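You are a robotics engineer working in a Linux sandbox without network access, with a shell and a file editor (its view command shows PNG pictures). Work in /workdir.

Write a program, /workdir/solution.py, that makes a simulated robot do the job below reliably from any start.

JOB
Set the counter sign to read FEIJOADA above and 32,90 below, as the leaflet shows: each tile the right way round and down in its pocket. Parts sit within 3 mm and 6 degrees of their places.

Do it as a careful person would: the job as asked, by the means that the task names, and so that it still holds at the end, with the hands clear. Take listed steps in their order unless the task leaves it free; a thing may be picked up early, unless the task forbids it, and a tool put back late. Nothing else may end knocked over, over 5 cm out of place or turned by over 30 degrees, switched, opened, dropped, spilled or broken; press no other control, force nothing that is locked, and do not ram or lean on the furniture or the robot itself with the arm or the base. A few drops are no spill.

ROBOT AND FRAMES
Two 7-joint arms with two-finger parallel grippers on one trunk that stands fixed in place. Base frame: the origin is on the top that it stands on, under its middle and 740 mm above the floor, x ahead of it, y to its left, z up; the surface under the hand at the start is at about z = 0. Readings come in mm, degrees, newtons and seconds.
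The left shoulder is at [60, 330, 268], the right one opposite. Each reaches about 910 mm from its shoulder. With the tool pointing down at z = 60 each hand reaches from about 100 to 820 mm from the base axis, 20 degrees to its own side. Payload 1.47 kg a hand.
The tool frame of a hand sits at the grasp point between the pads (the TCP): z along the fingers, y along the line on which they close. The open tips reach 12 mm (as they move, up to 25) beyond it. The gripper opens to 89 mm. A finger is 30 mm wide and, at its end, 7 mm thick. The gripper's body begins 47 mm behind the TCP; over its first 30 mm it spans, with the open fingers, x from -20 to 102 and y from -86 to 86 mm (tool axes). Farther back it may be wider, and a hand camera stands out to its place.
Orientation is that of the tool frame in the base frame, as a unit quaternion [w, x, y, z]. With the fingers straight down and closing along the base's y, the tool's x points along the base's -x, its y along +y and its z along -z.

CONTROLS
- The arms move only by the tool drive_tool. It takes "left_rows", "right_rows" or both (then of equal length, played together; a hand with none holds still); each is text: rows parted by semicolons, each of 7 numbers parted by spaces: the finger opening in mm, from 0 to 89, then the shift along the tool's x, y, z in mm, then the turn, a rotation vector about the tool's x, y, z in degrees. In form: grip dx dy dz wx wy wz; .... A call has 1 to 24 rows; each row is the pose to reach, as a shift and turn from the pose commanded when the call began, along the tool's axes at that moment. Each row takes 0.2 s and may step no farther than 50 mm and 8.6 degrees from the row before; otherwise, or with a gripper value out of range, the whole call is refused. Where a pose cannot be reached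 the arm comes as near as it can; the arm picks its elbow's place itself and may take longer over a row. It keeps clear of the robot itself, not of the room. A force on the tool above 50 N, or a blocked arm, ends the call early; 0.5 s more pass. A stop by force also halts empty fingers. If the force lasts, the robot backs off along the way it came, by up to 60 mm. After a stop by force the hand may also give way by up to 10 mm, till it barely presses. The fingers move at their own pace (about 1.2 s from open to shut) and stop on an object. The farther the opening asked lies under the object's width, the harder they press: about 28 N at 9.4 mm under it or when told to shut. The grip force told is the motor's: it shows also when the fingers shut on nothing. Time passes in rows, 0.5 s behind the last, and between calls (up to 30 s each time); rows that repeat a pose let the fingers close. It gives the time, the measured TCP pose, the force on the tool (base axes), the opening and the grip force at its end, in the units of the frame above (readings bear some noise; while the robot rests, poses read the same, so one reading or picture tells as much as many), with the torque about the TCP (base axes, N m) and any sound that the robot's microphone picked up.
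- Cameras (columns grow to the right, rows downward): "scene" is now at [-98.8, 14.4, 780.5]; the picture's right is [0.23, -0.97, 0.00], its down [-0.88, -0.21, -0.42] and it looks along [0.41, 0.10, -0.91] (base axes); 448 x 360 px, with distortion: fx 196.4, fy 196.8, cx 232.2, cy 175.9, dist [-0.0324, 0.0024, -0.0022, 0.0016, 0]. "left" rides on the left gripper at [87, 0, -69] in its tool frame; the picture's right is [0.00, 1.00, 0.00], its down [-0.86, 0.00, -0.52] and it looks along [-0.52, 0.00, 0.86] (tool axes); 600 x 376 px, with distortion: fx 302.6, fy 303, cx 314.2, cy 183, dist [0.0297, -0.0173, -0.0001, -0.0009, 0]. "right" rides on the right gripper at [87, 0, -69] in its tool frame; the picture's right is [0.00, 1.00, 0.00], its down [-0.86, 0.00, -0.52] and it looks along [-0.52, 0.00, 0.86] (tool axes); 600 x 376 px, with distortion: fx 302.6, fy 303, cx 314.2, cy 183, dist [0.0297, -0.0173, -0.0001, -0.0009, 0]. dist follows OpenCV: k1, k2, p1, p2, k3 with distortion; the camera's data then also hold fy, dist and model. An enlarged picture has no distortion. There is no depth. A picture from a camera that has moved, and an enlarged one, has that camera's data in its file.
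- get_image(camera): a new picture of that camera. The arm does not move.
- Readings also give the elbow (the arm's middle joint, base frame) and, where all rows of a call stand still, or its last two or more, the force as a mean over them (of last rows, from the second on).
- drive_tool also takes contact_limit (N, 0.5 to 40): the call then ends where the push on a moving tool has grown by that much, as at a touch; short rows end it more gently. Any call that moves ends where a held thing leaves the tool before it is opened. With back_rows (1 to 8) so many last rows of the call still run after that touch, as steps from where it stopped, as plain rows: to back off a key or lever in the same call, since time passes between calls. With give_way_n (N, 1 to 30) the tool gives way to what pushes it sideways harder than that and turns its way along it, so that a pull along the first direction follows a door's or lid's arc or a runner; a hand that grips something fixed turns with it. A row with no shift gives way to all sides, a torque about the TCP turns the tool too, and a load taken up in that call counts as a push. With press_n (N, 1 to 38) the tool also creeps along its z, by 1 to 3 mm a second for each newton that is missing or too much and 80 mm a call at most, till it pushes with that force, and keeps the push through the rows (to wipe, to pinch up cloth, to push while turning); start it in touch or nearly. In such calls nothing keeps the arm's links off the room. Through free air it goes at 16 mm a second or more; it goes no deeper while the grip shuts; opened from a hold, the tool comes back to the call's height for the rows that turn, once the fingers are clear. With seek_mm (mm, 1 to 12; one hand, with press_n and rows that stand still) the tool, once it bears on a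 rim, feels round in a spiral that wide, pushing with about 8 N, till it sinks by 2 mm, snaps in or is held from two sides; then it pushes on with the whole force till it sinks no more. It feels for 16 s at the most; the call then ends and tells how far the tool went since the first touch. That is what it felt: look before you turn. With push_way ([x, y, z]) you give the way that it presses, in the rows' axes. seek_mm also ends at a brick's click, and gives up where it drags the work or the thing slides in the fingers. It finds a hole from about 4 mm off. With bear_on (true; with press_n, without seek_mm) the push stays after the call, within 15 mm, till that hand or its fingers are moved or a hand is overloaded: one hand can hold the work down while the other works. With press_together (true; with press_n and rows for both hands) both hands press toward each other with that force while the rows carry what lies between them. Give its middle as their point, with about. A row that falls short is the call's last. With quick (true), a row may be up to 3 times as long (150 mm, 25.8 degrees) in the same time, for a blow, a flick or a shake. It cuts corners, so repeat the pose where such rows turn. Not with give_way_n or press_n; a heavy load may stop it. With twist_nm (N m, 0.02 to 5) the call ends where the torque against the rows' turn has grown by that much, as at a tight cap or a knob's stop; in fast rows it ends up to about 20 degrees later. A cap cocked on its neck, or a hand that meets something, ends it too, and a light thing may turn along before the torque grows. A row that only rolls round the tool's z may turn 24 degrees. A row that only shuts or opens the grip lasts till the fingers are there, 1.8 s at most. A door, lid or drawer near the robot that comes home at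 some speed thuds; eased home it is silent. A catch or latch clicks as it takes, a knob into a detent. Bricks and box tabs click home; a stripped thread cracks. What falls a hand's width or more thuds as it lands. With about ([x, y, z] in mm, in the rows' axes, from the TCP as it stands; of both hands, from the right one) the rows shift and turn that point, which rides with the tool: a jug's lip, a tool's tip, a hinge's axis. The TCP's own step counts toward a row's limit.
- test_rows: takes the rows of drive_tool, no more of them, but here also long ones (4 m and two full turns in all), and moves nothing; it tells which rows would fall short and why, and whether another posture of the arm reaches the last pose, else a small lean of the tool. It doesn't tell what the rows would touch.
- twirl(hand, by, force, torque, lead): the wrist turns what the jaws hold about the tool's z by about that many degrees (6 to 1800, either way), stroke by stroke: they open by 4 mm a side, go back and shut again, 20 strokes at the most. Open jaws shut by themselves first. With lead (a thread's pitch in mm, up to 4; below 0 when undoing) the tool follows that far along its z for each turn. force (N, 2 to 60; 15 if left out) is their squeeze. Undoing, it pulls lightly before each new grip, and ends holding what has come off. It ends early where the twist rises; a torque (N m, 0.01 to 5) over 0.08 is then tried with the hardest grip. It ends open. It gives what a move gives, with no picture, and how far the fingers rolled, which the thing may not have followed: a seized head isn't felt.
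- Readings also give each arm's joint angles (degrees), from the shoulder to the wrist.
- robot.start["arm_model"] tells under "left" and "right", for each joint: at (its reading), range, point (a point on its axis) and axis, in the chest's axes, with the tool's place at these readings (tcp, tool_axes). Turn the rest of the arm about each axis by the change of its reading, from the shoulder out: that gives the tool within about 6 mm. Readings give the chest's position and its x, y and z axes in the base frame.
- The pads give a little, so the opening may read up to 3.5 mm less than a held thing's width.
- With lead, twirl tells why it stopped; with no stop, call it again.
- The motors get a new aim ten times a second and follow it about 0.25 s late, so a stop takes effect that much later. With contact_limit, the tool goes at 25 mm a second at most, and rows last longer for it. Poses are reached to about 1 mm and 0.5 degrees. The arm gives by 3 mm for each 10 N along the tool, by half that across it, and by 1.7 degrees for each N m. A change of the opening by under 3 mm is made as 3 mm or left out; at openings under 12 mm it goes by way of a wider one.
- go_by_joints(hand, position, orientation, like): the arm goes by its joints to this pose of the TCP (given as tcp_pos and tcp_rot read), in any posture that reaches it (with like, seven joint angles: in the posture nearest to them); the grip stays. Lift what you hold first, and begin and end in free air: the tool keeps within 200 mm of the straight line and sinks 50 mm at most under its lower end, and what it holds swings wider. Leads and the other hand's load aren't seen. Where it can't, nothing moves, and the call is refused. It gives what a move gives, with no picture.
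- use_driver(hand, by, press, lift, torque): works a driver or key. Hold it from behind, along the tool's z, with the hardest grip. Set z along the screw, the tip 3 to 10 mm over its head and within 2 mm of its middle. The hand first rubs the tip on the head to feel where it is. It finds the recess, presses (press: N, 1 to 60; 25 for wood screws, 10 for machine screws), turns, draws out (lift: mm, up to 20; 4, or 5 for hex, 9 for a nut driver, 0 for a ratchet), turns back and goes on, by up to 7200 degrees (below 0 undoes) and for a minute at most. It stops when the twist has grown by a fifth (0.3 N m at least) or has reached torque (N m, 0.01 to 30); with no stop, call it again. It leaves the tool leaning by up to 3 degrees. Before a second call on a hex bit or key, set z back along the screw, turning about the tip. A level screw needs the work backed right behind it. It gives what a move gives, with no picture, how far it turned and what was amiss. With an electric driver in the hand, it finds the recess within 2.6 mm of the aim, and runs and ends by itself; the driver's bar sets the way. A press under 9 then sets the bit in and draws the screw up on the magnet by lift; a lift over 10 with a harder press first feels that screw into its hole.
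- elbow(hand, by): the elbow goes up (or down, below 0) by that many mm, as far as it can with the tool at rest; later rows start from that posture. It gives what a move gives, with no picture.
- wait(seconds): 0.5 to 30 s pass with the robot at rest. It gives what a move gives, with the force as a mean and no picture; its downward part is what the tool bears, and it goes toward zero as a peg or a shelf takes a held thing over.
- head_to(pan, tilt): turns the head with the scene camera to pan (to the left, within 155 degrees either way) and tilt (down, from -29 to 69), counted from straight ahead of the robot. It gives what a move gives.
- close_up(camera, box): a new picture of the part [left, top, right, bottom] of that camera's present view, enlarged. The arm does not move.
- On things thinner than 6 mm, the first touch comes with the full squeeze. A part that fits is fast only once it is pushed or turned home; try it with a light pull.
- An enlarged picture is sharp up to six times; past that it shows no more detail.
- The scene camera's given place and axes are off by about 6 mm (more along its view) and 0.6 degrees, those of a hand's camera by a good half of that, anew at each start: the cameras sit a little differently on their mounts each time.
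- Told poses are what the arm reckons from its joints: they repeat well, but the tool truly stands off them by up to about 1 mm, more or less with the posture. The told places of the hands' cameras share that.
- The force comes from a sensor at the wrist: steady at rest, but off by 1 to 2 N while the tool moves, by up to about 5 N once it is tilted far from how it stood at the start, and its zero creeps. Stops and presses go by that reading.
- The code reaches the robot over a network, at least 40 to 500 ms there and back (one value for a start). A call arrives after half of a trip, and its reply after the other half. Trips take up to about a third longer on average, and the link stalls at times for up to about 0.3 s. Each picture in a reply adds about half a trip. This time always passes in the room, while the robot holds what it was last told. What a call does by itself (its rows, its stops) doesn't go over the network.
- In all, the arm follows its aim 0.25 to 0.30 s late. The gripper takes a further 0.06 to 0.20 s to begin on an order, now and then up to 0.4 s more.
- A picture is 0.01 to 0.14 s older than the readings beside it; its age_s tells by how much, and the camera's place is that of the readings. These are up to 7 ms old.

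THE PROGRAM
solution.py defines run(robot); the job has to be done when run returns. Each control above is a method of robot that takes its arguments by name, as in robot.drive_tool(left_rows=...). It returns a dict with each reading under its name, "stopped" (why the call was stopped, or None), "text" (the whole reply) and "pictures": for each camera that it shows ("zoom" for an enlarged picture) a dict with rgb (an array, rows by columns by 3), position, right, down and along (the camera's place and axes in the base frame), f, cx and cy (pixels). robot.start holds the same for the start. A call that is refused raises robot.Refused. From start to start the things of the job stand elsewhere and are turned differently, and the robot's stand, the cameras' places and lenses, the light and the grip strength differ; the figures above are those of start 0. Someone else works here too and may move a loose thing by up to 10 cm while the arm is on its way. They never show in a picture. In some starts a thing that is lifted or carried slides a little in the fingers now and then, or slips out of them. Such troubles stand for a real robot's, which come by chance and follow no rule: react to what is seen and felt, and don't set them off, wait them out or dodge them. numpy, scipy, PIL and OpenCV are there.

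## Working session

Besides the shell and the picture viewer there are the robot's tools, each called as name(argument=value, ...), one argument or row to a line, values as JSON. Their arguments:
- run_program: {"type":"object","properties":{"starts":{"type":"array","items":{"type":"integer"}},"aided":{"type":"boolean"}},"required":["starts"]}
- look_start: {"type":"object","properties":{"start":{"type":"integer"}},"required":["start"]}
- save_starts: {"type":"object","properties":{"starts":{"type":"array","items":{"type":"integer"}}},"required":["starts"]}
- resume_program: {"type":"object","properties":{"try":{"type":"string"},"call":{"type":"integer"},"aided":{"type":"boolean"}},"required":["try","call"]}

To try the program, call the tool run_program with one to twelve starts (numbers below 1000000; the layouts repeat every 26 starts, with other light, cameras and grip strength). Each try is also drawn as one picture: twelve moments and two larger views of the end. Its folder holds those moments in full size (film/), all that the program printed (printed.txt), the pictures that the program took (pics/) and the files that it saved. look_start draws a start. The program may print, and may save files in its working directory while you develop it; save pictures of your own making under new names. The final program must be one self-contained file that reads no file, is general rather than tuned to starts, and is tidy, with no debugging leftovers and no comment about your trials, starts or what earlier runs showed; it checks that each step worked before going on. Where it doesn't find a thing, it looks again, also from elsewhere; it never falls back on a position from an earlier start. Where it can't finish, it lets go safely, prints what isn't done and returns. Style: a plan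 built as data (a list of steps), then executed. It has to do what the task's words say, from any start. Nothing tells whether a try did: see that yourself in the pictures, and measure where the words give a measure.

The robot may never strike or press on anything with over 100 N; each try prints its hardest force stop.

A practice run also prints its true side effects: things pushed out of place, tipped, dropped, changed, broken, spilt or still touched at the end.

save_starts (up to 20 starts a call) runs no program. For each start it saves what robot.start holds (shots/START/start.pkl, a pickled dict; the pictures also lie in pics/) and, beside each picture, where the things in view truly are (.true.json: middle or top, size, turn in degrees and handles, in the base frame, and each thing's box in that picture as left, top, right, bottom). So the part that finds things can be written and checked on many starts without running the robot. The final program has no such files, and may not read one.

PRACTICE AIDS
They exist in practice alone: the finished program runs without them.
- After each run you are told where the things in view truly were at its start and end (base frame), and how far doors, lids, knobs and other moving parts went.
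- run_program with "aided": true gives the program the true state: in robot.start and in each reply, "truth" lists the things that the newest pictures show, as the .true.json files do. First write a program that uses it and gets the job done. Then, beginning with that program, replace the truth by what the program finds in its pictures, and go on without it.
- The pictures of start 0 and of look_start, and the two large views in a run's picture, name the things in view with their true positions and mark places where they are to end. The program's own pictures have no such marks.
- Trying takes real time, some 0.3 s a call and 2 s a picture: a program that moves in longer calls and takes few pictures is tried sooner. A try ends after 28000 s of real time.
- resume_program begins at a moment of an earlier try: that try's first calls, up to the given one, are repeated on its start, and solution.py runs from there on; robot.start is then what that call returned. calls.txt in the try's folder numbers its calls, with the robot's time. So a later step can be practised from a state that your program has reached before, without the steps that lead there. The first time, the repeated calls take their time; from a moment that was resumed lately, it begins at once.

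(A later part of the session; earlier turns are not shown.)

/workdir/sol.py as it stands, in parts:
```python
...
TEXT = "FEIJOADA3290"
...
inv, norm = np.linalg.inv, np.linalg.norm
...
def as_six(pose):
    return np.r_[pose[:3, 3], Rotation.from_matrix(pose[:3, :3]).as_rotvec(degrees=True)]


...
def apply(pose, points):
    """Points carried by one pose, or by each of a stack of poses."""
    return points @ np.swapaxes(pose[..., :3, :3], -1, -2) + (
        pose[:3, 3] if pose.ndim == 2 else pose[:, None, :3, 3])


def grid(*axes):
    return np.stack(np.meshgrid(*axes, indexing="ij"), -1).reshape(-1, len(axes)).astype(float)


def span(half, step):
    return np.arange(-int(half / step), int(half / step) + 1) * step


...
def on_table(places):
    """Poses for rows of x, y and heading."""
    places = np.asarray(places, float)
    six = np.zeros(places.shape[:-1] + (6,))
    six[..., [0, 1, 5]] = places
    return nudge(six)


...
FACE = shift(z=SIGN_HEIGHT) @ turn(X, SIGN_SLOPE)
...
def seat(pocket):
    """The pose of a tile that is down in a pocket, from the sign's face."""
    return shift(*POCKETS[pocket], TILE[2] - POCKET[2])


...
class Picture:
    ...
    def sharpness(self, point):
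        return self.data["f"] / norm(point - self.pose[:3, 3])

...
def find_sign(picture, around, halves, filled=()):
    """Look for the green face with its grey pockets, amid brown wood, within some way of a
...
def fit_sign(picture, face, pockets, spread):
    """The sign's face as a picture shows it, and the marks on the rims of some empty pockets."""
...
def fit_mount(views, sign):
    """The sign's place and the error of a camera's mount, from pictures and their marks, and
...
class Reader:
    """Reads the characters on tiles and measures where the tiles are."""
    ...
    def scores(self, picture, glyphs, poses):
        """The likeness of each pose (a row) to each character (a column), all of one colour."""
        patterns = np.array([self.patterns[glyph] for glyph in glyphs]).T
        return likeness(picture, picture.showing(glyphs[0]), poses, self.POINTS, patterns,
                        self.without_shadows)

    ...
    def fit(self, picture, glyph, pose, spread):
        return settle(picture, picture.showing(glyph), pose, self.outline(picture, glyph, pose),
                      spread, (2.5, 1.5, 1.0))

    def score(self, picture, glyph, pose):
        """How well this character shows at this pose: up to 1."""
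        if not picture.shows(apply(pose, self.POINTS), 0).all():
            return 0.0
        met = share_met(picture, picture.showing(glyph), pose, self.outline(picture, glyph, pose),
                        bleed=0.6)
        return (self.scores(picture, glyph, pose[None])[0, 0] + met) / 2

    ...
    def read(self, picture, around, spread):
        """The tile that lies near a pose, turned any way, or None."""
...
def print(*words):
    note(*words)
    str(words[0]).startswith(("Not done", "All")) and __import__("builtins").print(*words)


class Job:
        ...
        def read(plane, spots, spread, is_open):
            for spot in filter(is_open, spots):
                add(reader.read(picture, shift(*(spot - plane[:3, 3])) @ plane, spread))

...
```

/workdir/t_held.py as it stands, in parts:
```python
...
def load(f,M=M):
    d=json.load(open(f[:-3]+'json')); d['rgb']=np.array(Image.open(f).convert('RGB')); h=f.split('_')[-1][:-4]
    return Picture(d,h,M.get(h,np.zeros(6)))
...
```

```bash
cd /workdir && sed -n 250,422p src/p2_vision.py; cat src/p5_hands.py; cat runs/037_start113/pics/318_right.json; ls *.py | tr '\n' ' '
```

```text
    fit = least_squares(errors, np.r_[sign, 0 * spread], max_nfev=20)
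    return fit.x[:3], fit.x[3:9], np.sqrt(np.mean(fit.fun ** 2))


class Reader:
    """Reads the characters on tiles and measures where the tiles are."""

    RAISED = 1.1        # how far the characters stand out of the face
    SHAPE = (17, 21)
    POINTS = grid(np.linspace(-14, 14, SHAPE[0]), np.linspace(-19, 19, SHAPE[1]), [-RAISED / 2])
    BORDER = edges_of([CORNERS[::-1] * TILE[:2]], 2.5)

    def __init__(self):
        self.edges, self.patterns = {}, {}
        for name, text in GLYPHS.items():
            rings = [np.array([pair.split(",") for pair in ring.split()], float) / 20
                     for ring in text.split("|")]
            ink = np.zeros((420, 320), np.float32)
            cv2.fillPoly(ink, [np.int32(np.round(ring * 10 + (160, 210))) for ring in rings], 1.0)
            ink = cv2.GaussianBlur(ink, (0, 0), 10)
            self.patterns[name] = -sample(ink, self.POINTS[None, :, :2] * 10 + (160, 210))[0]
            areas = [cv2.contourArea(np.float32(ring), True) for ring in rings]
            rings = [ring if (area > 0) == (abs(area) == max(np.abs(areas))) else ring[::-1]
                     for ring, area in zip(rings, areas)]
            self.edges[name] = edges_of(rings, 2.0)

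    def without_shadows(self, faces):
        """The brightness of each point of some faces, against the ground around it."""
        faces = faces.reshape(-1, *self.SHAPE)
        return (faces / (grey_closing(faces, (1, 6, 6)) + 5)).reshape(len(faces), -1)

    def scores(self, picture, glyphs, poses):
        """The likeness of each pose (a row) to each character (a column), all of one colour."""
        patterns = np.array([self.patterns[glyph] for glyph in glyphs]).T
        return likeness(picture, picture.showing(glyphs[0]), poses, self.POINTS, patterns,
                        self.without_shadows)

    def outline(self, picture, glyph, pose):
        """The edges of a raised character as the camera sees it: the near ones at their foot."""
        points, normals = self.edges[glyph]
        near = ((apply(inv(pose), picture.pose[:3, 3]) - points) * normals).sum(1) > 0
        return points - np.outer(near, self.RAISED * Z), normals

    def fit(self, picture, glyph, pose, spread):
        return settle(picture, picture.showing(glyph), pose, self.outline(picture, glyph, pose),
                      spread, (2.5, 1.5, 1.0))

    def score(self, picture, glyph, pose):
        """How well this character shows at this pose: up to 1."""
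        if not picture.shows(apply(pose, self.POINTS), 0).all():
            return 0.0
        met = share_met(picture, picture.showing(glyph), pose, self.outline(picture, glyph, pose),
                        bleed=0.6)
        return (self.scores(picture, glyph, pose[None])[0, 0] + met) / 2

    def has_colour(self, picture, tile):
        """Whether a figure stands on yellow, or a letter on white."""
        ground = self.POINTS[self.patterns[tile.glyph] > -0.07]
        red, green, blue = sample(picture.rgb, picture.project(tile.pose, ground[None]))[0].T
        yellow, painted = np.median(blue) < 0.76 * np.median(green), green > 1.2 * red + 5
        return yellow == tile.glyph.isdigit() and painted.mean() < 0.12

    def is_stripe(self, picture, tile):
        """Whether what was read as an I is just a dark stripe, with no tile's outline round it."""
        return tile.glyph == "I" and share_met(picture, picture.blue, tile.pose, self.BORDER,
                                               0.6) < 0.32

    @staticmethod
    def spots(picture, plane, half):
        """Points on a plane where dark strokes lie on a white or yellow ground."""
        points = square(half, 1.5)
        view = np.nan_to_num(sample(picture.rgb, picture.project(plane, points)))
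        disc = cv2.getStructuringElement(cv2.MORPH_ELLIPSE, (9, 9))
        red, green, blue = cv2.morphologyEx(view, cv2.MORPH_CLOSE, disc).transpose(2, 0, 1)
        white, spots = (blue > 0.66 * red) & (green < 1.2 * red), []
        for glare in (0, 0.12):
            yellow = (blue < (0.45 + glare) * green) & (green > 0.6 * red)
            ink = (view[..., 1] < (0.6 + glare) * green) & (green > 45) & (white | yellow)
            density = cv2.GaussianBlur(np.float32(ink), (0, 0), 5.5)
            peaks = (density > 0.11) & (density == cv2.dilate(density, np.ones((15, 15))))
            spots += [spot for spot in points[peaks] if all(norm(spot - old) > 4 for old in spots)]
        return apply(plane, np.array(spots, float).reshape(-1, 3))

    def read(self, picture, around, spread):
        """The tile that lies near a pose, turned any way, or None."""
        if picture.sharpness(around[:3, 3]) < 0.45 or not picture.shows(around[None, :3, 3], 0):
            return None
        poses = around @ on_table(grid(span(6, 2.0), span(6, 2.0), np.arange(0, 360, 12.0)))
        colours = sample(picture.rgb, picture.project(around, self.POINTS[None] / 2))[0]
        _, green, blue = np.nan_to_num(colours).mean(0)
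        glyphs = [glyph for glyph in GLYPHS if glyph.isdigit() == (blue < 0.82 * green)]
        scores = self.scores(picture, glyphs, poses)
        best, best_score = None, 0.8
        for column in np.argsort(-scores.max(0))[:3]:
            if scores[:, column].max() > max(0.55, scores.max() - 0.15):
                glyph = glyphs[column]
                pose = self.fit(picture, glyph, poses[scores[:, column].argmax()], spread)
                tile = Tile(glyph, pose, picture.sharpness(pose[:3, 3]))
                score = self.score(picture, glyph, pose)
                if (score > best_score and self.has_colour(picture, tile)
                        and not self.is_stripe(picture, tile)):
                    best, best_score = tile, score
        return best

    def lookalikes(self, picture, glyph, plane, half):
        """Points on a plane where there is something like this character."""
        poses = matches(picture, picture.showing(glyph), plane, half,
                        self.patterns[glyph].reshape(self.SHAPE), range(0, 360, 12))
        return np.array([pose[:3, 3] for pose in poses]).reshape(-1, 3)

    def silhouette(self, picture, pose):
        """The rounded edges of a whole tile as the camera sees it."""
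        points, normals = self.BORDER
        near = ((apply(inv(pose), picture.pose[:3, 3]) - points) * normals).sum(1) < 0
        depths = np.where(near, TILE[2], self.RAISED)
        return points + 0.6 * normals - np.outer(depths, Z), normals

    def propped(self, picture, glyph, spot):
        """The tile with this character that leans on something near a spot, or None. A character
        looks the same at two tilts; the tile's silhouette tells them apart."""
        image, guesses, best, best_score = picture.against_table(glyph), [], None, 0.45
        for tilt, heading in grid((25, 45, 60), range(0, 360, 45)):
            poses = (shift(*spot) @ turn(Z, heading) @ turn(X, tilt)
                     @ on_table(grid(span(5, 2.5), span(5, 2.5), range(0, 360, 15))))
            scores = self.scores(picture, glyph, poses)
            guesses.append((scores.max(), poses[scores.argmax()]))
        for score, pose in sorted(guesses, key=lambda guess: -guess[0])[:6]:
            if score > 0.6 and picture.sharpness(spot) > 0.6:
                for reaches in ((4, 2.5), (2.5, 1.5, 1.0)):
                    edges = np.hstack([self.outline(picture, glyph, pose),
                                       self.silhouette(picture, pose)])
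                    pose = settle(picture, image, pose, edges, (9, 9, 12, 20, 20, 20), reaches)
                tile = Tile(glyph, pose, picture.sharpness(pose[:3, 3]))
                score = share_met(picture, image, pose, self.silhouette(picture, pose), 0.5)
                if (score > best_score and -10 < pose[2, 3] - spot[2] < 25
                        and self.score(picture, glyph, pose) > 0.8
                        and self.has_colour(picture, tile)):
                    best, best_score = tile, score
        return best

    def tumbled(self, picture, glyph, ground, half, is_open):
        """A tile of this character's colour that lies face down or stands on edge on some ground,
        or None. Its face is taken to be turned away from the camera unless it shows."""
        image, best, best_score = picture.against_table(glyph), None, 0.7
        for rest in (turn(X, 180), turn(Y, 90), turn(X, 90)):
            top, size = top_of(rest)
            us, vs = (span(side / 2 + 5.5, TEMPLATE_STEP) for side in size[:2])
            inside = np.minimum(size[0] / 2 - abs(us)[:, None], size[1] / 2 - abs(vs))
            edges = edges_of([CORNERS[::-1] * size[:2]], 2.5)
            for pose in matches(picture, image, ground @ shift(z=size[2]), half,
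                                np.clip(inside / 1.5, -1, 1), range(0, 180, 12)):
                if picture.sharpness(pose[:3, 3]) > 0.6 and is_open(pose[:3, 3]):
                    pose = settle(picture, image, pose, edges, (4, 4, 0, 0, 0, 8), (3, 1.5))
                    side = np.nan_to_num(sample(image, picture.project(
                        pose, grid(us, vs, [0]).reshape(len(us), -1, 3))))
                    plain = np.percentile((side / (grey_closing(side, 7) + 1))[inside > 3], 4)
                    score = share_met(picture, image, pose, edges, 0.5)
                    if plain > 0.85 and np.median(side[inside > 3]) > 90 and score > best_score:
                        best, best_score = pose @ inv(top), score
        if best is None:
            return None
        near, far = sorted((best, about_face(best)), key=lambda pose: -picture.facing(pose))
        return Tile(glyph, near if self.shows_face(picture, glyph, near) else far,
                    picture.sharpness(best[:3, 3]))

    def shows_face(self, picture, glyph, pose):
        """Whether any character of this one's colour shows near a pose, either way up."""
        poses = pose @ on_table(grid(span(6, 1.5), span(6, 1.5), (0, 180)))
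        glyphs = [other for other in GLYPHS if other.isdigit() == glyph.isdigit()]
        return picture.facing(pose) > 0.1 and self.scores(picture, glyphs, poses).max() > 0.65


# ------------------------------------------------------------------------------ moving


class Setback(Exception):
    """A step did not go as planned."""


class Impasse(Exception):
    """A step can't be done as things stand."""


class Body:
    """The robot's controls and its latest readings."""

    def __init__(self, robot):
        self.robot, self.reading = robot, dict(robot.start)
        self.orders = {hand: 89.0 for hand in SIDES}        # the openings last asked for
        self.aims = {hand: self.pose(hand) for hand in SIDES}       # the poses last asked for
        self.lenses = {hand: apply(inv(self.pose(hand)),
                                   np.array(robot.start["pictures"][hand]["position"]))
                       for hand in SIDES}
        self.mounts = {camera: np.zeros(6) for camera in (*SIDES, "scene")}

    def call(self, control, **arguments):
        try:
            reply = getattr(self.robot, control)(**arguments)
        except self.robot.Refused as why:
            raise Setback(f"{control} was refused: {why}") from why
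        self.reading.update(reply)
        if reply.get("stopped") and "as was asked" not in reply["stopped"]: note("   STOPPED", control, self.reading["clock"], reply["stopped"][:150])
        if control == "get_image": note("   pic", self.reading["clock"], arguments["camera"])
        return reply

    def pose(self, hand):
        pose = shift(*self.reading[f"{hand}_tcp_pos"])
        pose[:3, :3] = Rotation.from_quat(np.roll(self.reading[f"{hand}_tcp_rot"], -1)).as_matrix()
        return pose

    def posture(self, hand):
        return np.array(self.reading[f"{hand}_joint angles"])

    def gap(self, hand):
        return self.reading[f"{hand}_finger_gap"]

    def picture(self, camera):
        """A picture taken at rest; a hand's camera is placed by that hand's reading."""
        self.call("wait", seconds=0.5)
        data = dict(self.call("get_image", camera=camera)["pictures"][camera])
        if camera in SIDES:
            data["position"] = apply(self.pose(camera), self.lenses[camera])
        return Picture(data, camera, self.mounts[camera])

    def rows(self, hand, sixes):
        return {f"{hand}_rows": "; ".join(
            " ".join(f"{value:.2f}" for value in (self.orders[hand], *six)) for six in sixes)}

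    def rows_through(self, hand, poses, stride):
        sixes = [np.zeros(6)]
        for pose in poses:
            six = as_six(inv(self.aims[hand]) @ pose)
            step = six - sixes[-1]
            count = int(max(norm(step[:3]) / stride, norm(step[3:]) / 6)) + 1
            sixes += list(np.linspace(sixes[-1], six, count + 1)[1:])
        return self.rows(hand, sixes[1:])

    def can_drive(self, hand, poses):
        reply = self.call("test_rows", **self.rows_through(hand, poses, 20))
        return "short by" not in reply["text"]

    def moved(self, hand, aim, reply):
        """Note where a hand was sent; tells why its move was stopped, or None."""
        arrived = not reply["stopped"] and np.less(apart(aim, self.pose(hand)), (2, 1.5)).all()
        self.aims[hand] = aim if arrived else self.pose(hand)
        return reply["stopped"]

    def drive(self, hand, poses, stride=20, **options):
        """Go straight through the poses."""
        rows = self.rows_through(hand, poses, stride)
        return self.moved(hand, poses[-1], self.call("drive_tool", **rows, **options))

    def swing(self, hand, posture, pose):
        """Go by the joints to a posture."""
        turned = np.roll(Rotation.from_matrix(pose[:3, :3]).as_quat(), 1)
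        return self.moved(hand, pose, self.call(
            "go_by_joints", hand=hand, position=pose[:3, 3].tolist(), orientation=turned.tolist(),
            like=posture.tolist()))

    def grip(self, hand, opening):
        if opening != self.orders[hand]:
            self.orders[hand] = opening
            self.call("drive_tool", **self.rows(hand, np.zeros((1, 6))))


{"position": [223.0, -224.2, 250.4], "right": [-0.963, 0.0065, -0.2698], "down": [0.043, 0.9906, -0.1299], "along": [0.2664, -0.1366, -0.9542], "f": 302.6, "cx": 314.2, "cy": 183.0, "fy": 303.0, "dist": [0.0297, -0.0173, -0.0001, -0.0009, 0], "model": "radial", "age_s": 0.092}build.py dev1.py dev2.py dev3.py dev4.py dev5.py dev6.py devlib.py e1.py e10.py e11.py e12.py e13.py e14.py e15.py e2.py e3.py e4.py e5.py e6.py e7.py e8.py e9.py ed.py final_v8.py glyphs.py kin.py main.py meas1.py meas2.py meas3.py meas4.py mkdata.py mont.py mont113.py showlog.py sol.py sol_old.py solution.py t_53.py t_bias.py t_blank.py t_blank2.py t_case.py t_cmp.py t_col.py t_col2.py t_det.py t_dr.py t_fail.py t_h2.py t_h3.py t_h4.py t_held.py t_i.py t_lean0.py t_lean1.py t_lib.py t_light.py t_low.py t_m.py t_miss.py t_ph.py t_plan.py t_rim.py t_roll.py t_sc.py t_sc2.py t_sc3.py t_sc4.py t_sc5.py t_sc6.py t_seat.py t_sign.py t_sign2.py t_sign3.py t_sim.py t_start.py t_start2.py t_tum.py t_tum2.py t_tum3.py t_vis.py t_w.py t_way.py t_x.py t_y.py 
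```

```bash
cd /workdir && cat t_lib.py t_seat.py; ls runs | sed 's/_start.*//' | uniq -c | tr '\n' ' '; ls runs/034* | head; grep -h "seated" runs/03[0-4]*/log.txt | wc -l; grep -l "does not sit" runs/*/log.txt runs/*/printed.txt 2>/dev/null
```

```text
from t_held import *
import re,os
def logof(r):
    f=f'runs/{r}/log.txt'
    return open(f if os.path.exists(f) else f'runs/{r}/printed.txt').read()
def calib(r):
    t=logof(r); M={h:np.array(m.split(),float) for h,m in re.findall(r'calibrated (\w+) \[[^\]]*\] \[([^\]]*)\]',t)}
    return M,np.array(re.findall(r'calibrated \w+ \[([^\]]*)\]',t)[-1].split(),float)
def pic(r,n):
    return load(glob.glob(f'runs/{r}/pics/{n:03d}_*t.png')[0],calib(r)[0])
from t_plan import *
for s in (16,5,0,25):
  for k,kk,six in ((11,11,[0,0,-2,0,0,0]),(3,3,[1,2,3,0,8,0]),(3,4,[0,0,-2,0,0,0]),(8,8,[2,0,3,-8,0,5]),(0,0,[0,5,6,0,0,20]),(7,7,[0,0,-2.7,0,0,180]),(9,9,[0,0,-2,0,0,0])):
    sc=scene_of(s); P=Planner(arms,sc); sc.seated=set(range(12))-{k,kk}; sc.tiles=[t for t in sc.tiles if t.glyph in 'RP5']
    t=Tile(TEXT[k],sc.face@seat(kk)@nudge(six)); sc.tiles.append(t); t0=time.time()
    r=P.to_tile(t,k,'left',330); r2=r or P.to_tile(t,k,'left')
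    print(s,k,kk,six,bool(r),r2 and (r2.hand,desc(r2.grasp),round(r2.strain)),round(time.time()-t0,1))
      1 002       1 004       1 005       1 006       1 007       2 008      12 009      12 010       1 011       1 013       1 014       4 015       1 016       2 017       1 018       6 019      10 020      12 021       4 022       4 023       4 024       6 025      12 026       1 030       1 031       1 032      12 033      12 034      12 035       7 036       7 037 runs/034_start76:
calls.txt
film
film.png
log.txt
pics
printed.txt
solution.py

runs/034_start77:
830
runs/025_start7/log.txt
runs/033_start65/log.txt
runs/033_start68/log.txt
runs/011_start16/printed.txt
runs/037_start113/printed.txt
```

```bash
cd /workdir && cat src/p4_plan.py
```

```text
# ------------------------------------------------------------------------------ planning

PARKED = np.array([-125.0, -10, 0, 105, 0, 85, 0])
LEAST_ROOM, GOOD_ROOM = 7.0, 19.0       # between the parts of the robot itself


@dataclass(eq=False)
class Grasp:
    """A way to hold a tile: the tool's pose in the tile's axes."""
    pose: np.ndarray
    width: float
    opening: float
    cost: float = 0.0
    seats: bool = True      # it is fit for setting the tile into a pocket
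    rest: np.ndarray = field(default_factory=lambda: shift(z=TILE[2]))      # how it is laid down

    @property
    def load(self):
        return inv(self.pose)


def leaning(heading, lean, corner, width):
    """The tool's pose that puts the lower corners of its finger tips over a point of a tile."""
    return (turn(Z, heading) @ shift(*corner) @ turn(X, 180) @ turn(Y, lean)
            @ shift(16 if lean >= 0 else -16, 0, -tip_reach(width)))


def plain_grasps(pose):
    """The grasps from above for a tile that lies this side up, best first: upright, in the middle
    and with the fingers well apart. Each leaves the tile's lower part free for the pocket."""
    (top, size), grasps = top_of(pose), []
    rest = shift(z=size[2]) @ inv(top)
    for side, lean, back, gap, depth in itertools.product(
            range(4), (0, 15, -15, 30, -28, 45, 60), (0, 7, 13), (14, 8), (10.2, 7)):
        width, way = size[1 - side % 2], 1 if lean >= 0 else -1
        tool = top @ leaning(90 * side, lean, (lean / 3 - way * (16 + back), 0, -depth), width)
        cost = (abs(lean) * (2 - way) + lean ** 2 / 60 + 4 * back + 5 * (14 - gap)
                + 150 * (depth < 8) + 30 * (side % 2))
        grasps.append(Grasp(tool, width, width + gap, cost, is_face_up(pose), rest))
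    return sorted(grasps, key=lambda grasp: grasp.cost)


def turning_grasps(pose):
    """The grasps that lay a tumbled tile down a quarter turn nearer to face up. The hand leans
    to the side that is to come up, and leans over to the other side to let go."""
    (top, size), grasps = top_of(pose), []
    for side, lean, gap in itertools.product(range(4 if size[2] == TILE[2] else 1),
                                             (30, 36, 24), (14, 8)):
        depth, width, height = size[[side % 2, 1 - side % 2, 2]]
        middle = top @ turn(Z, 90 * side) @ shift(z=-height / 2)
        corner = (4 + 32 * np.cos(np.radians(lean)) - depth / 2, 0, 4 - height / 2)
        grasps.append(Grasp(middle @ leaning(0, -lean, corner, width), width, width + gap,
                            3 * abs(lean - 30) + 5 * (14 - gap) + 30 * (side % 2), False,
                            shift(z=depth / 2) @ turn(Y, -90) @ inv(middle)))
    return sorted(grasps, key=lambda grasp: grasp.cost)


TOUCHES = [Grasp(leaning(heading, lean, (0, 0, 0), 0), 0, 0)
           for lean in (20, 40, 58) for heading in range(0, 360, 30)]


def approach(tool, up):
    """The tool's poses on its way in: hovering, close above and at the work."""
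    close = shift(*(30 * up)) @ tool
    return [close @ shift(z=-45), close, tool]


def legs(postures):
    """The moves from each posture to the next, with the long ones cut into pieces."""
    cuts = [np.linspace(a, b, int(abs(b - a).max() / 150) + 2)
            for a, b in zip(postures, postures[1:])]
    return [cut[k:k + 2] for cut in cuts for k in range(len(cut) - 1)]


@dataclass
class Reach:
    """A hand's way in to a tile's pose, and the posture that it starts from."""
    hand: str
    grasp: Grasp
    target: np.ndarray
    posture: np.ndarray
    strain: float

    @property
    def poses(self):
        return approach(self.target @ self.grasp.pose, upward(self.target))


class Planner:
    """Finds grasps, postures and ways that keep clear of everything."""

    def __init__(self, arms, scene):
        self.arms, self.scene, self.grasps = arms, scene, plain_grasps(np.eye(4))
        self.barred = []            # hands and tool poses that turned out not to work

    def other_parts(self, hand, posture=PARKED):
        """The balls of the trunk, and of the other arm in a posture."""
        other = next(arm for name, arm in self.arms.items() if name != hand)
        return np.vstack([TRUNK] + [part[0] for part in other.balls(posture[None], hand_balls(89))])

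    def clearance(self, hand, postures, balls, others, but=None):
        """For each posture, the least room to the things and to the robot itself."""
        upper, fore, held = self.arms[hand].balls(postures, balls)
        things = self.scene.clearance(np.hstack([fore, held]), but)
        far = others[norm(others[:, :2] - self.arms[hand].points[0, :2], axis=1) > 120]
        held[:, balls[:, 0] > 80, 3] -= 10      # the camera may come nearer than the rest
        links = np.min([room_between(held, upper), room_between(fore, others),
                        room_between(upper, far), room_between(fore[:, 5:], upper[:, :4])], 0)
        return things, np.minimum(room_between(held, others), links - 6)

    def posture_for(self, hand, poses, balls, but=None, room=1.0):
        """The best posture at the first pose from which the hand can go on through the rest,
        and its strain; or None."""
        arm, others, held = self.arms[hand], self.other_parts(hand), carried(np.array(poses), balls)
        if self.scene.clearance(held, but).min() < room or room_between(held, others).min() < 0:
            return None
        postures, costs, tight = arm.seeds(poses[-1]), 0, 0
        for number, pose in enumerate(poses[::-1]):
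            solved, good = arm.solve(pose, postures)
            if number:
                good &= abs(solved - postures).max(1) < 45
            things, own = self.clearance(hand, solved, balls, others, but)
            good &= (things > room) & (own > LEAST_ROOM)
            if not good.any():
                return None
            postures, costs = solved[good], (costs + arm.strain(solved) / len(poses))[good]
            tight = np.maximum(tight, GOOD_ROOM - own)[good]
        costs += 50 * tight
        return postures[costs.argmin()], costs.min()

    def bar(self, reach):
        self.barred.append((reach.hand, reach.poses[-1]))

    def allows(self, hand, tool):
        return not any(hand == name and np.less(apart(tool, pose), (15, 12)).all()
                       for name, pose in self.barred)

    def reach(self, hand, grasp, target, opening, but=None):
        """The way in to take or leave a tile at a target pose, or None."""
        poses = approach(target @ grasp.pose, upward(target))
        load = carried(np.array(poses[:2]), tile_balls(grasp.load))
        if self.scene.clearance(load, but).min() < 0 or not self.allows(hand, poses[-1]):
            return None
        balls = np.vstack([hand_balls(opening), hand_balls(grasp.width)])
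        found = self.posture_for(hand, poses, balls, but)
        return found and Reach(hand, grasp, target, *found)

    def to_pocket(self, hand, grasp, pocket, but=None):
        """The way in to a pocket for a tile held with this grasp, or None."""
        angles = (0, 180) if TEXT[pocket] in EITHER_WAY_UP else (0,)
        reaches = (self.reach(hand, grasp, self.scene.face @ seat(pocket) @ turn(Z, angle),
                              grasp.width + 8, but) for angle in angles if grasp.seats)
        return min(filter(None, reaches), key=lambda reach: reach.strain, default=None)

    @staticmethod
    def spares_sign(grasp):
        """Whether the fingers stay above the sign when the tile goes down into a pocket."""
        tips = apply(grasp.pose, grid([-15, 15], [0], [tip_reach(grasp.width)]))
        return tips[:, 2].min() > POCKET[2] - TILE[2] - 0.5

    def shows(self, reach):
        """Whether the hand's camera has a free view of a tile from where a reach begins."""
        eye = (reach.poses[0] @ CAMERA)[:3, 3]
        corners = apply(reach.target, grid([-13, 13], [-17, 17], [0]))
        return not (self.scene.hides(eye, corners) | shaded(eye, corners, TRUNK)).any()

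    def to_tile(self, tile, pocket, busy, limit=np.inf):
        """The cheapest way in to take a tile: for its pocket, or for a stop on the table."""
        if is_face_up(tile.pose):
            options = [(grasp, stop, 200 * stop) for stop in (False, True) for grasp in self.grasps]
        else:
            options = ([(grasp, True, 0) for grasp in turning_grasps(tile.pose)]
                       + [(grasp, True, 200) for grasp in plain_grasps(tile.pose)])
        best = None
        for (grasp, stop, detour), hand in itertools.product(options, SIDES):
            cost = grasp.cost + detour + 10 * (hand != busy)
            take = cost < limit and self.reach(hand, grasp, tile.pose, grasp.opening, tile)
            if take and cost + 0.3 * take.strain < limit and self.shows(take):
                leave = (self.to_stop(hand, grasp, tile.place, pocket, tile) if stop
                         else self.to_pocket(hand, grasp, pocket, tile))
                if leave and cost + 0.3 * (take.strain + leave.strain) < limit:
                    best, limit = take, cost + 0.3 * (take.strain + leave.strain)
        return best

    def to_drag(self, tile):
        """The way in to press the shut fingers on a tile that lies on the table, and the shift
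        that draws it into the open; or None."""
        steps = np.array([apply(turn(Z, angle), length * X)
                          for angle in range(0, 360, 20) for length in (60, 110)])
        place = np.r_[tile.place[:2], TILE[2]]
        fall = 0 if tile.place[2] < TILE[2] + 3 else tile.place[2] - 4      # should it topple
        costs = self.crowding(place + steps, tile) / 2
        best, limit = None, np.inf if self.scene.fixtures()[0].distance(place) > 0 else 0
        for cost, step in sorted(zip(costs, steps), key=lambda pair: pair[0])[:12]:
            rooms = self.room_at(np.linspace(place, place + step, 12), tile)
            if cost + 60 >= limit or rooms.min() < min(rooms[0] - 1, 26):
                continue
            spot = shift(*(tile.place + 8 * step / norm(step)))
            for touch, hand in itertools.product(TOUCHES, SIDES):
                tool = spot @ touch.pose
                sunk = shift(z=-fall) @ tool
                poses = approach(tool, Z) + [sunk] + approach(shift(*step) @ sunk, Z)[::-1]
                found = self.posture_for(hand, poses, hand_balls(0), tile)
                if found and cost + found[1] < limit and self.allows(hand, tool):
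                    best, limit = (Reach(hand, touch, spot, *found), step), cost + found[1]
        return best

    def room_at(self, places, but=None):
        """How far each place on the table is from the things and from the robot."""
        return np.min([block.distance(places) for block in self.scene.blocks(but)[1:]]
                      + [room_between(np.c_[places, 0 * places[:, 0]][:, None], TRUNK)], 0)

    def crowding(self, places, but=None):
        """How ill each place suits a tile: best is one seen to be free, and away from the arms."""
        room = self.room_at(places, but)
        unseen = norm(places[:, None] - self.scene.unseen, axis=2).min(1, initial=np.inf)
        feet = np.min([norm(places - arm.points[0] * [1, 1, 0], axis=1)
                       for arm in self.arms.values()], 0)
        costs = (8 * np.maximum(90 - room, 0) + 4 * np.maximum(300 - feet, 0)
                 + 500 * (unseen < 45))
        return np.where((room > 45) & (places[:, 0] > 20), costs, np.inf)

    def free_places(self, near, but=None):
        """Places on the table to lay a tile, best first."""
        sign = self.scene.face[:3, 3]
        places = grid(np.arange(130, 541, 40), sign[1] + span(480, 40), [TILE[2]])
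        costs = (self.crowding(places, but) + norm(places - near, axis=1)
                 + norm(places - sign, axis=1))
        return places[[k for k in np.argsort(costs) if costs[k] < np.inf]]

    def to_stop(self, hand, grasp, near, pocket=None, but=None):
        """The way to lay a held tile on the table where it can be taken again for its pocket."""
        if is_face_up(grasp.rest):
            takers = (pair for pair in itertools.product(self.grasps, SIDES)
                      if pocket is None or self.to_pocket(pair[1], pair[0], pocket, but))
        else:
            takers = itertools.product(turning_grasps(grasp.rest), SIDES)
        takers = list(itertools.islice(takers, 6))
        for place, angle in itertools.product(self.free_places(near, but)[:24], range(0, 360, 45)):
            target = on_table([*place[:2], angle]) @ grasp.rest
            reach = self.reach(hand, grasp, target, grasp.opening, but)
            again = (self.reach(name, taker, target, taker.opening + 10, but)
                     for taker, name in takers)
            if reach and (pocket is None or any(way and way.strain < 150 for way in again)):
                return reach
        return None

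    def view(self, hand, point, heading, distances):
        """A posture in which a hand's camera looks down on a point, or None."""
        arm, others = self.arms[hand], self.other_parts(hand)
        if heading is None:
            x, y, _ = arm.points[0] - point
            heading = np.degrees(np.arctan2(y, x))
        options = grid(span(150, 30), (-10, 10, -30, 30), distances)
        costs = abs(options[:, 0]) + 1.5 * abs(options[:, 1] + 5) + 0.3 * options[:, 2]
        for swing, tilt, distance in options[np.argsort(costs)]:
            eye = (shift(*point) @ turn(Z, heading + swing) @ turn(X, 180) @ turn(Y, tilt)
                   @ turn(Z, 90) @ shift(z=-distance))
            if not (self.scene.hides(eye[:3, 3], point[None])
                    | shaded(eye[:3, 3], point[None], others)):
                found = self.posture_for(hand, [eye @ inv(CAMERA)], hand_balls(89), room=25)
                if found and found[1] < 80:
                    return found[0]
        return None

    def stations(self, hand, ends):
        """Postures to pass through: near both ends, all round the shoulder, and with the upper
        arm upright, where a twisted arm can unwind without moving the hand."""
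        arm, stations = self.arms[hand], []
        for end, (x, y, up, back) in itertools.product(ends, (
                (0, 0, 60, 0), (0, 0, 140, 0), (0, 0, 260, 0), (0, 0, 30, 60), (0, 0, 90, 130),
                (110, 0, 70, 0), (-110, 0, 70, 0), (0, 110, 70, 0), (0, -110, 70, 0))):
            solved, good = arm.solve(shift(x, y, up) @ arm.tool(end) @ shift(z=-back), [end])
            stations += list(solved[good])
        for bearing, (pitch, bend), end in itertools.product(
                (-125, -70, -20, 30, 65), ((-10, 105), (-35, 135)), ends):
            stations.append([bearing, pitch, 0, bend, 0, 180 - bend - pitch, end[6]])
        for end, part, bend in itertools.product(ends, (1, 0.66, 0.33, 0), (85, 110)):
            if abs(end[2]) > arm.high[2]:
                first = part * end[0] + (1 - part) * np.clip(end[0] + end[2], -125, 0)
                stations.append([first, 0, part * end[2], bend, 0, 180 - bend, end[6]])
        return stations

    def way(self, hand, first, last, balls, other, refused=()):
        """Clear, straight moves of the joints that lead from the first posture to the last."""
        arm, others = self.arms[hand], self.other_parts(hand, other)
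        stations = np.array([first, last] + self.stations(hand, [first, last]))
        things, own = self.clearance(hand, stations[:2], balls, others)

        def clear(a, b):
            if any(abs(leg - bad).max() < 12 for leg in legs(stations[[a, b]]) for bad in refused):
                return False
            count = int(abs(stations[a] - stations[b]).max() / 2) + 3
            postures = np.linspace(stations[a], stations[b], count)
            path = (arm.links(postures)[6] @ arm.rest)[:, :3, 3]
            if (norm(path - np.linspace(path[0], path[-1], count), axis=1).max() > 170
                    or path[:, 2].min() < min(path[0, 2], path[-1, 2]) - 25):
                return False
            ends = [k for k in (a, b) if k < 2]
            rooms = self.clearance(hand, postures, balls, others)
            return (rooms[0].min() > min([25, *(things[ends] - 2)])
                    and rooms[1].min() > min([GOOD_ROOM + 8, *(own[ends] - 3)]))

        queue, done = [(0.0, 0.0, [0])], set()
        while queue:
            _, cost, path = heapq.heappop(queue)
            here = path[-1]
            if here in done or (here and not clear(*path[-2:])):
                continue
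            if here == 1:
                return legs(stations[path])
            done.add(here)
            weights = [1, 1, 0.7, 0.7, 0.4, 0.4, 0.3]
            steps = norm((stations - stations[here]) * weights, axis=1) + 25
            rests = norm((stations - last) * weights, axis=1)
            for k in set(range(len(stations))) - done:
                heapq.heappush(queue, (cost + steps[k] + rests[k], cost + steps[k], path + [k]))
        return None
```

```bash
cd /workdir && cat t_held.py | head -30; echo ----; for r in 025_start7 033_start65 033_start68; do echo "== $r"; grep -B14 -A12 "does not sit" runs/$r/log.txt | cut -c1-150; done
```

```text
from sol import *
import json,glob,sys
from PIL import Image
np.set_printoptions(precision=2,suppress=True,linewidth=160)
M={'left':np.array([0.67,3.84,1.4,-0.26,-0.24,-0.04]),'right':np.array([3.83,3.83,.75,.09,.31,.02])}
def load(f,M=M):
    d=json.load(open(f[:-3]+'json')); d['rgb']=np.array(Image.open(f).convert('RGB')); h=f.split('_')[-1][:-4]
    return Picture(d,h,M.get(h,np.zeros(6)))
def files(r): return sorted(glob.glob(f'runs/{r}/pics/*t.png'),key=lambda f:int(f.split('/')[-1].split('_')[0]))[2:]
if __name__=='__main__':
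    rd=Reader(); G=[g for g in list_grasps() if g.seats and g.cost==0]; res={}
    F=files('011_start16')
    for f in F[6::2]:
        p=load(f); tool=p.told@inv(CAMERA)
        for names in ('FEIJOAD','3290'):
            sc=rd.scores(p,names,np.array([tool@g.load for g in G])); i,j=np.unravel_index(sc.argmax(),sc.shape)
            if sc.max()>.5:
                g=names[j]; pose=tool@G[i].load; q=rd.fit(p,g,pose,(3,1,3,.3,10,.3)); s=as_six(inv(pose)@q)*[1-2*i,1,1,1,1-2*i,1]
                if rd.score(p,g,q)>0: res.setdefault(g,[]).append(np.r_[s[[0,2,4]],rd.score(p,g,q)])
    for g,r in res.items(): r=np.array(r); print(' ',g,len(r),'x z pitch score',np.median(r,0),r.std(0),r[:,3].min().round(2))
    P=[load(f) for f in F[:6]]
    for ps in (P[:3],P[3:]):
        print([find_leaflet([p],np.array([605,30,-92.]),[((24,24,6),(3,3,1.5))]) for p in ps], find_leaflet(ps,np.array([605,30,-92.]),[((24,24,6),(3,3,1.5))]))
        for p in ps:
            f,m=fit_sign(p,on_table([306,50,-90])@FACE,range(12),(6,6,6,1,1,1)); print(as_six(inv(on_table([306,50,-90])@FACE)@f),len(m))
----
== 025_start7
   saw [('A', 241.0, 92.0, 40.0, 1.0)]
   TRUE A [([327.0, 183.0, 57.0], -89.0, 15, [32.0, 42.0, 18.0]), ([244.0, 95.0, 40.0], -83.0, 15, [32.0, 42.0, 18.0])]
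  take A right [241.  92.  40.] cost 169 42.0 24 [ 74.  -6.  -3. 147. -28.  23.  -3.]
   pic 8137.0 right
   seated A [  4.2   9.    2.    2.7   0.1 -13.3] 0.11
   in False [-0.3 -0.2 -0.3 -0.   0.2 -0.1]
  insert 12 [ 63.  -2.  -3. 140. -13.  22. -21.]
   pic 8147.2 right
   held A [ 1.49 -0.04  0.76 -0.37  2.76  0.68] [0.87 0.89] -0.97
   sign [ 1.47  0.03 -0.06  0.22] 54
   down [0. 0.] [-0.2  0.9] 1.3
   pic 8157.6 right
   seated A [-0.  -0.8 -1.4  1.  10.5  0.7] 0.99
   saw [('A', 325.0, 102.0, 65.0, 0.9)]
set the A: the tile does not sit in its pocket
  take A left [325. 102.  65.] cost 19 42.0 14 [ 46. -30.   3. 162. -15.  36. -29.]
   pic 8171.8 left
   seated A [-3.6 -0.4  0.4 -1.9 10.2  0.8] 0.97
   in False [-0.7 -0.1 -0.3 -0.2  0.3  0.2]
  insert 16 [ 40. -38.   1. 171.   4.  27. -53.]
   pic 8182.6 left
   held A [-0.   -0.28  2.57  0.03 -0.44  0.07] [0.95 0.95] 0.97
   sign [-1.05 -0.05  0.26 -0.16] 45
   down [0. 0.] [-0.2 -0.6] 3.0
   down [-0.5  0. ] [-1.   0.3] 2.7
   down [-1.  -0.2] [-1.  0.] 2.1
   down [-0.2  0.8] [-0.3  0.6] 3.1
== 033_start65
   down [ 0.8 -0.5] [ 1.1 -0.5] -0.4
   pic 264.1 right
   seated E [ 1.  -0.4 -1.2  0.1 -1.2 -0.1] 0.98
  take I left [556. 312.  18.] cost 0 42.0 0 [  2.  14.  -0. 121.  -0.  45.  52.]
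   pic 279.9 left
   in False [-0.1  0.3 -0.3  0.1 -0.2  0.1]
  insert 13 [ 46. -30.   2. 161. -16.  39. -31.]
   pic 292.8 left
   held I [-0.77  0.07 -0.2  -0.01 -0.01 -0.01] [0.95 0.87] 1.0
   sign [ 0.88  0.72 -0.28  0.28] 90
   down [0. 0.] [-0. -0.] 0.0
   pic 303.5 left
   seated I [-1.5 -0.  -2.9 -0.3 -5.1  0.9] 1.0
   saw [('I', 325.0, 112.0, 62.0, 1.0)]
set the I: the tile does not sit in its pocket
  take I right [325. 112.  62.] cost 71 42.0 11 [ 65.   2.  -2. 131. -15.  35. -18.]
   pic 317.3 right
   seated I [ 0.2 -0.4 -0.8  0.2 -0.3  0. ] 0.99
  take J right [279. 281.  18.] cost 0 42.0 0 [ 70.  42.   0.  77.   0.  61. -80.]
   pic 320.9 right
   in False [-0.2  0.1  0.2  0.1  0.2  0.1]
  insert 14 [ 65.   1.  -1. 131. -20.  42. -12.]
   pic 332.4 right
   held J [-0.07  0.17 -0.09  0.02 -0.47 -0.04] [0.9 0.9] -1.0
   sign [-0.67 -0.48  0.   -0.26] 115
   down [0. 0.] [-0.1  0.4] 4.4
   down [ 0.  -0.8] [ 0.  -0.8] 3.9
== 033_start68
   held I [ 0.05 -0.02 -0.24 -0.01  0.34 -0.  ] [0.96 0.97] 1.0
   in False [-0.1  0.5 -0.9  0.  -0.3 -0.2]
  take I left [130.  10.  18.] cost 19 42.0 16 [  73.   -4.   -0.  141.    8.   56. -158.]
   pic 284.1 left
   in False [-0.2  0.7 -0.2  0.1 -0.   0.2]
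  insert 20 [ 39. -40.   1. 172.   6.  28. -57.]
   pic 296.9 left
   held I [-0.94  0.03 -0.3  -0.01 -0.12 -0.01] [0.97 0.97] 0.97
   sign [-0.51  0.07  0.2  -0.04] 106
   down [0. 0.] [-0.3  0.5] 3.2
   down [-0.5  0. ] [-0.1 -0.5] 0.1
   pic 311.0 left
   seated I [-0.6 -0.3 -3.6  0.3 -9.3  0.1] 1.0
   saw [('I', 325.0, 111.0, 62.0, 0.9)]
set the I: the tile does not sit in its pocket
  take I left [325. 111.  62.] cost 47 42.0 15 [ 43. -37.   0. 169. -11.  33. 141.]
   pic 321.1 left
   seated I [ 1.3 -0.5 -1.3  0.2  0.2  0.1] 1.0
  take J left [321. 309.  18.] cost 0 42.0 8 [  5. -32.  -0. 167.  -0.  44. 102.]
   pic 324.6 left
   in False [ 0.2  0.3  0.3  0.   0.  -0.1]
  insert 13 [ 50. -22.   2. 155. -18.  39. -25.]
   pic 339.1 left
   held J [-0.34 -0.27  0.43 -0.02  0.22 -0.03] [0.95 0.96] 1.0
   sign [ 0.33 -0.39  0.   -0.  ] 106
   down [0. 0.] [-0.2  0.2] -0.4
   pic 349.9 left
```

```bash
cd /workdir && python3 - <<'E'
import re,glob,numpy as np
rows=[]
for f in sorted(glob.glob('runs/02[5-6]*/log.txt')+glob.glob('runs/03[34]*/log.txt')):
    L=open(f).read().split('\n'); ctx=''
    for i,l in enumerate(L):
        w=l.split()
        if w and w[0] in('take','insert','inspect'): ctx=w[0]
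        m=re.match(r'\s+seated (\w) \[([^\]]*)\] ([\d.\-]+)',l)
        if m: rows.append((f,ctx,m[1],np.array(m[2].split(),float),float(m[3])))
for ctx in('insert','take','inspect'):
    R=[r for r in rows if r[1]==ctx and r[4]>0.75]
    S=np.array([r[3] for r in R]); print(ctx,len(R))
    print(' pct',np.percentile(S,[0,1,5,50,95,99,100],axis=0).round(1))
    tilt=np.linalg.norm(S[:,3:],axis=1); print(' tilt',np.percentile(tilt,[50,90,99,100]).round(1))
    if ctx=='take':
        for r in R: print(r)
E
```

```text
insert 359
 pct [[-2.5 -2.7 -4.7 -3.4 -9.3 -1.2]
 [-2.  -0.9 -3.9 -1.6 -2.9 -0.9]
 [-1.4 -0.7 -3.2 -1.1 -1.6 -0.6]
 [-0.1 -0.1 -1.6  0.1  0.2  0. ]
 [ 1.2  0.5 -0.7  0.9  1.6  0.7]
 [ 1.5  0.7 -0.3  1.6  3.5  1.1]
 [ 1.9  2.8 -0.1  2.5 10.5  1.9]]
 tilt [ 0.9  2.   4.3 10.6]
take 4
 pct [[-3.6 -0.5 -2.  -1.9 -0.3  0. ]
 [-3.5 -0.5 -2.  -1.8 -0.3  0. ]
 [-3.  -0.5 -1.9 -1.6 -0.3  0. ]
 [ 0.8 -0.4 -1.   0.2  0.   0.2]
 [ 1.4 -0.1  0.2  0.5  8.7  0.7]
 [ 1.4 -0.   0.4  0.5  9.9  0.8]
 [ 1.4  0.   0.4  0.5 10.2  0.8]]
 tilt [ 0.5  7.5 10.1 10.4]
('runs/025_start22/log.txt', 'take', '0', array([ 1.4, -0. , -2. ,  0.5, -0.1,  0.3]), 1.0)
('runs/025_start7/log.txt', 'take', 'A', array([-3.6, -0.4,  0.4, -1.9, 10.2,  0.8]), 0.97)
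('runs/033_start65/log.txt', 'take', 'I', array([ 0.2, -0.4, -0.8,  0.2, -0.3,  0. ]), 0.99)
('runs/033_start68/log.txt', 'take', 'I', array([ 1.3, -0.5, -1.3,  0.2,  0.2,  0.1]), 1.0)
inspect 372
 pct [[-1.8 -3.  -4.9 -3.1 -3.1 -1.1]
 [-1.4 -1.7 -4.4 -2.4 -2.4 -0.9]
 [-1.1 -1.4 -3.8 -1.4 -1.7 -0.7]
 [ 0.1 -0.2 -1.9  0.2  0.3  0. ]
 [ 1.4  3.6 -1.   1.7  1.8  0.7]
 [ 1.7  5.3 -0.7  2.1  3.2  0.9]
 [ 2.3  5.8 -0.6  2.7  5.1  1.3]]
 tilt [1.2 2.2 3.8 5.1]
```

```bash
cd /workdir && cat > t_113.py <<'E'
from t_held import *
r='037_start113'
def P(n,M): return load(glob.glob(f'runs/{r}/pics/{n:03d}_*t.png')[0],M)
M={}
sign0=np.array([256,-100,-90.])
for h,ns in (('right',(16,20,25)),('left',(36,41,45))):
    views=[]
    for n in ns:
        p=P(n,{}); s,_=find_sign(p,sign0,(120,120,45)); _,m=fit_sign(p,on_table(s)@FACE,range(12),(6,6,6,1,1,1)); views.append((p,m))
    sign,M[h],mis=fit_mount(views,s); print(h,sign,M[h],mis)
face=on_table(sign)@FACE; rd=Reader()
def seated(p,k):
    g,place=TEXT[k],face@seat(k)
    if p.sharpness(place[:3,3])<1.2: return None
    poses=place@on_table(grid(span(6,1.5),span(6,1.5),[0])); guess=poses[rd.scores(p,g,poses).argmax()]
    pose=rd.fit(p,g,guess,(3,3,2,3,3,6)); return as_six(inv(place)@pose),round(rd.score(p,g,pose),2)
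if __name__=='__main__':
  for n in (311,318,334,342,419,429,436,445,449,460,497,502,506,509,512,515):
    p=P(n,M); e=apply(inv(face@seat(7)),p.pose[:3,3])
    print(n,'eye',e.round(),'A',seated(p,7),'D',seated(p,6))
E
python3 t_113.py
```

```text
(no output)
```

```bash
cd /workdir && grep -n "def print" -A3 sol.py; sed -i '1a from builtins import print' t_113.py && python3 t_113.py; rm -f log.txt
```

```text
1298:def print(*words):
1299-    note(*words)
1300-    str(words[0]).startswith(("Not done", "All")) and __import__("builtins").print(*words)
1301-
right [ 256.61 -100.15  -89.96] [-0.44  0.41 10.66 -0.3  -0.21 -0.04] 0.42433826633077304
left [256.68 -99.24 -89.93] [ 1.87  1.87 -3.66  0.12 -0.37 -0.08] 0.3526879672526127
311 eye [ 24.  -1. 182.] A (array([ 0.83, -0.65, -2.87,  1.1 , -5.33, -0.42]), np.float64(0.99)) D (array([-0.28, -0.12, -2.88, -0.63, -0.96,  0.07]), np.float64(0.99))
318 eye [-14.  -2. 181.] A (array([ 1.52, -0.78, -1.76, -1.24, -4.72, -0.19]), np.float64(0.99)) D (array([-0.09, -0.54, -3.77, -0.3 ,  5.3 , -0.12]), np.float64(0.99))
334 eye [-178. -108.  171.] A None D (array([ 2.81,  2.27, -2.95, -0.31,  0.06, -0.27]), np.float64(0.99))
342 eye [-179. -107.  171.] A None D (array([ 2.65,  2.12, -2.5 ,  0.04,  0.2 , -0.26]), np.float64(0.99))
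419 eye [ 42. -75. 162.] A (array([ -0.81,   0.54,   0.06,   0.49, -10.45,  -0.  ]), np.float64(0.99)) D (array([-1.59,  0.28, -1.46, -0.24,  0.05, -0.11]), np.float64(0.99))
429 eye [ 42. -73. 163.] A (array([ -0.96,   0.45,   0.29,   0.07, -10.8 ,   0.14]), np.float64(0.99)) D (array([-1.6 ,  0.23, -1.29, -0.55,  0.31, -0.13]), np.float64(0.99))
436 eye [-138.  -26.  164.] A (array([ 3.32,  0.88, -0.39, -3.19, -5.55, -3.69]), np.float64(0.56)) D (array([ 0.77,  0.07, -1.31, -0.18,  0.08, -0.14]), np.float64(0.99))
445 eye [-95.  46. 163.] A (array([  2.2 ,  -1.57,   0.01,  -0.43, -10.71,  -0.31]), np.float64(0.98)) D (array([ 0.87, -1.4 , -2.86,  0.21,  0.14, -0.13]), np.float64(0.98))
449 eye [ 31.  47. 186.] A (array([-1.04, -2.32, -2.18,  0.4 , -7.99, -0.32]), np.float64(0.98)) D (array([-2.11, -1.46, -3.4 ,  0.53,  0.4 ,  0.08]), np.float64(0.98))
460 eye [-93.  -5. 157.] A (array([  1.13,  -0.31,   2.11,  -0.91, -10.46,  -0.4 ]), np.float64(0.98)) D (array([ 0.58, -0.06, -1.41, -0.67,  1.08, -0.38]), np.float64(0.98))
497 eye [-87.   2. 163.] A (array([ 0.99, -0.25, -1.89, -0.19, -0.52,  0.04]), np.float64(0.98)) D (array([ 0.41, -0.2 , -1.85, -0.4 , -0.95, -0.42]), np.float64(0.98))
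502 eye [-142.    6.  281.] A None D None
506 eye [-139.  -27.  164.] A (array([ 0.81, -0.14, -0.68, -1.08,  1.06, -1.43]), np.float64(0.62)) D (array([ 0.99, -0.09, -1.39, -0.3 ,  0.05, -0.33]), np.float64(0.99))
509 eye [-272.   51.  185.] A None D None
512 eye [-212.  -20.  184.] A None D None
515 eye [-95.  45. 163.] A (array([ 1.35, -1.05, -1.94,  2.17, -0.14,  1.06]), np.float64(0.98)) D (array([ 1.06, -1.14, -2.38,  0.66,  0.32,  0.  ]), np.float64(0.98))
```

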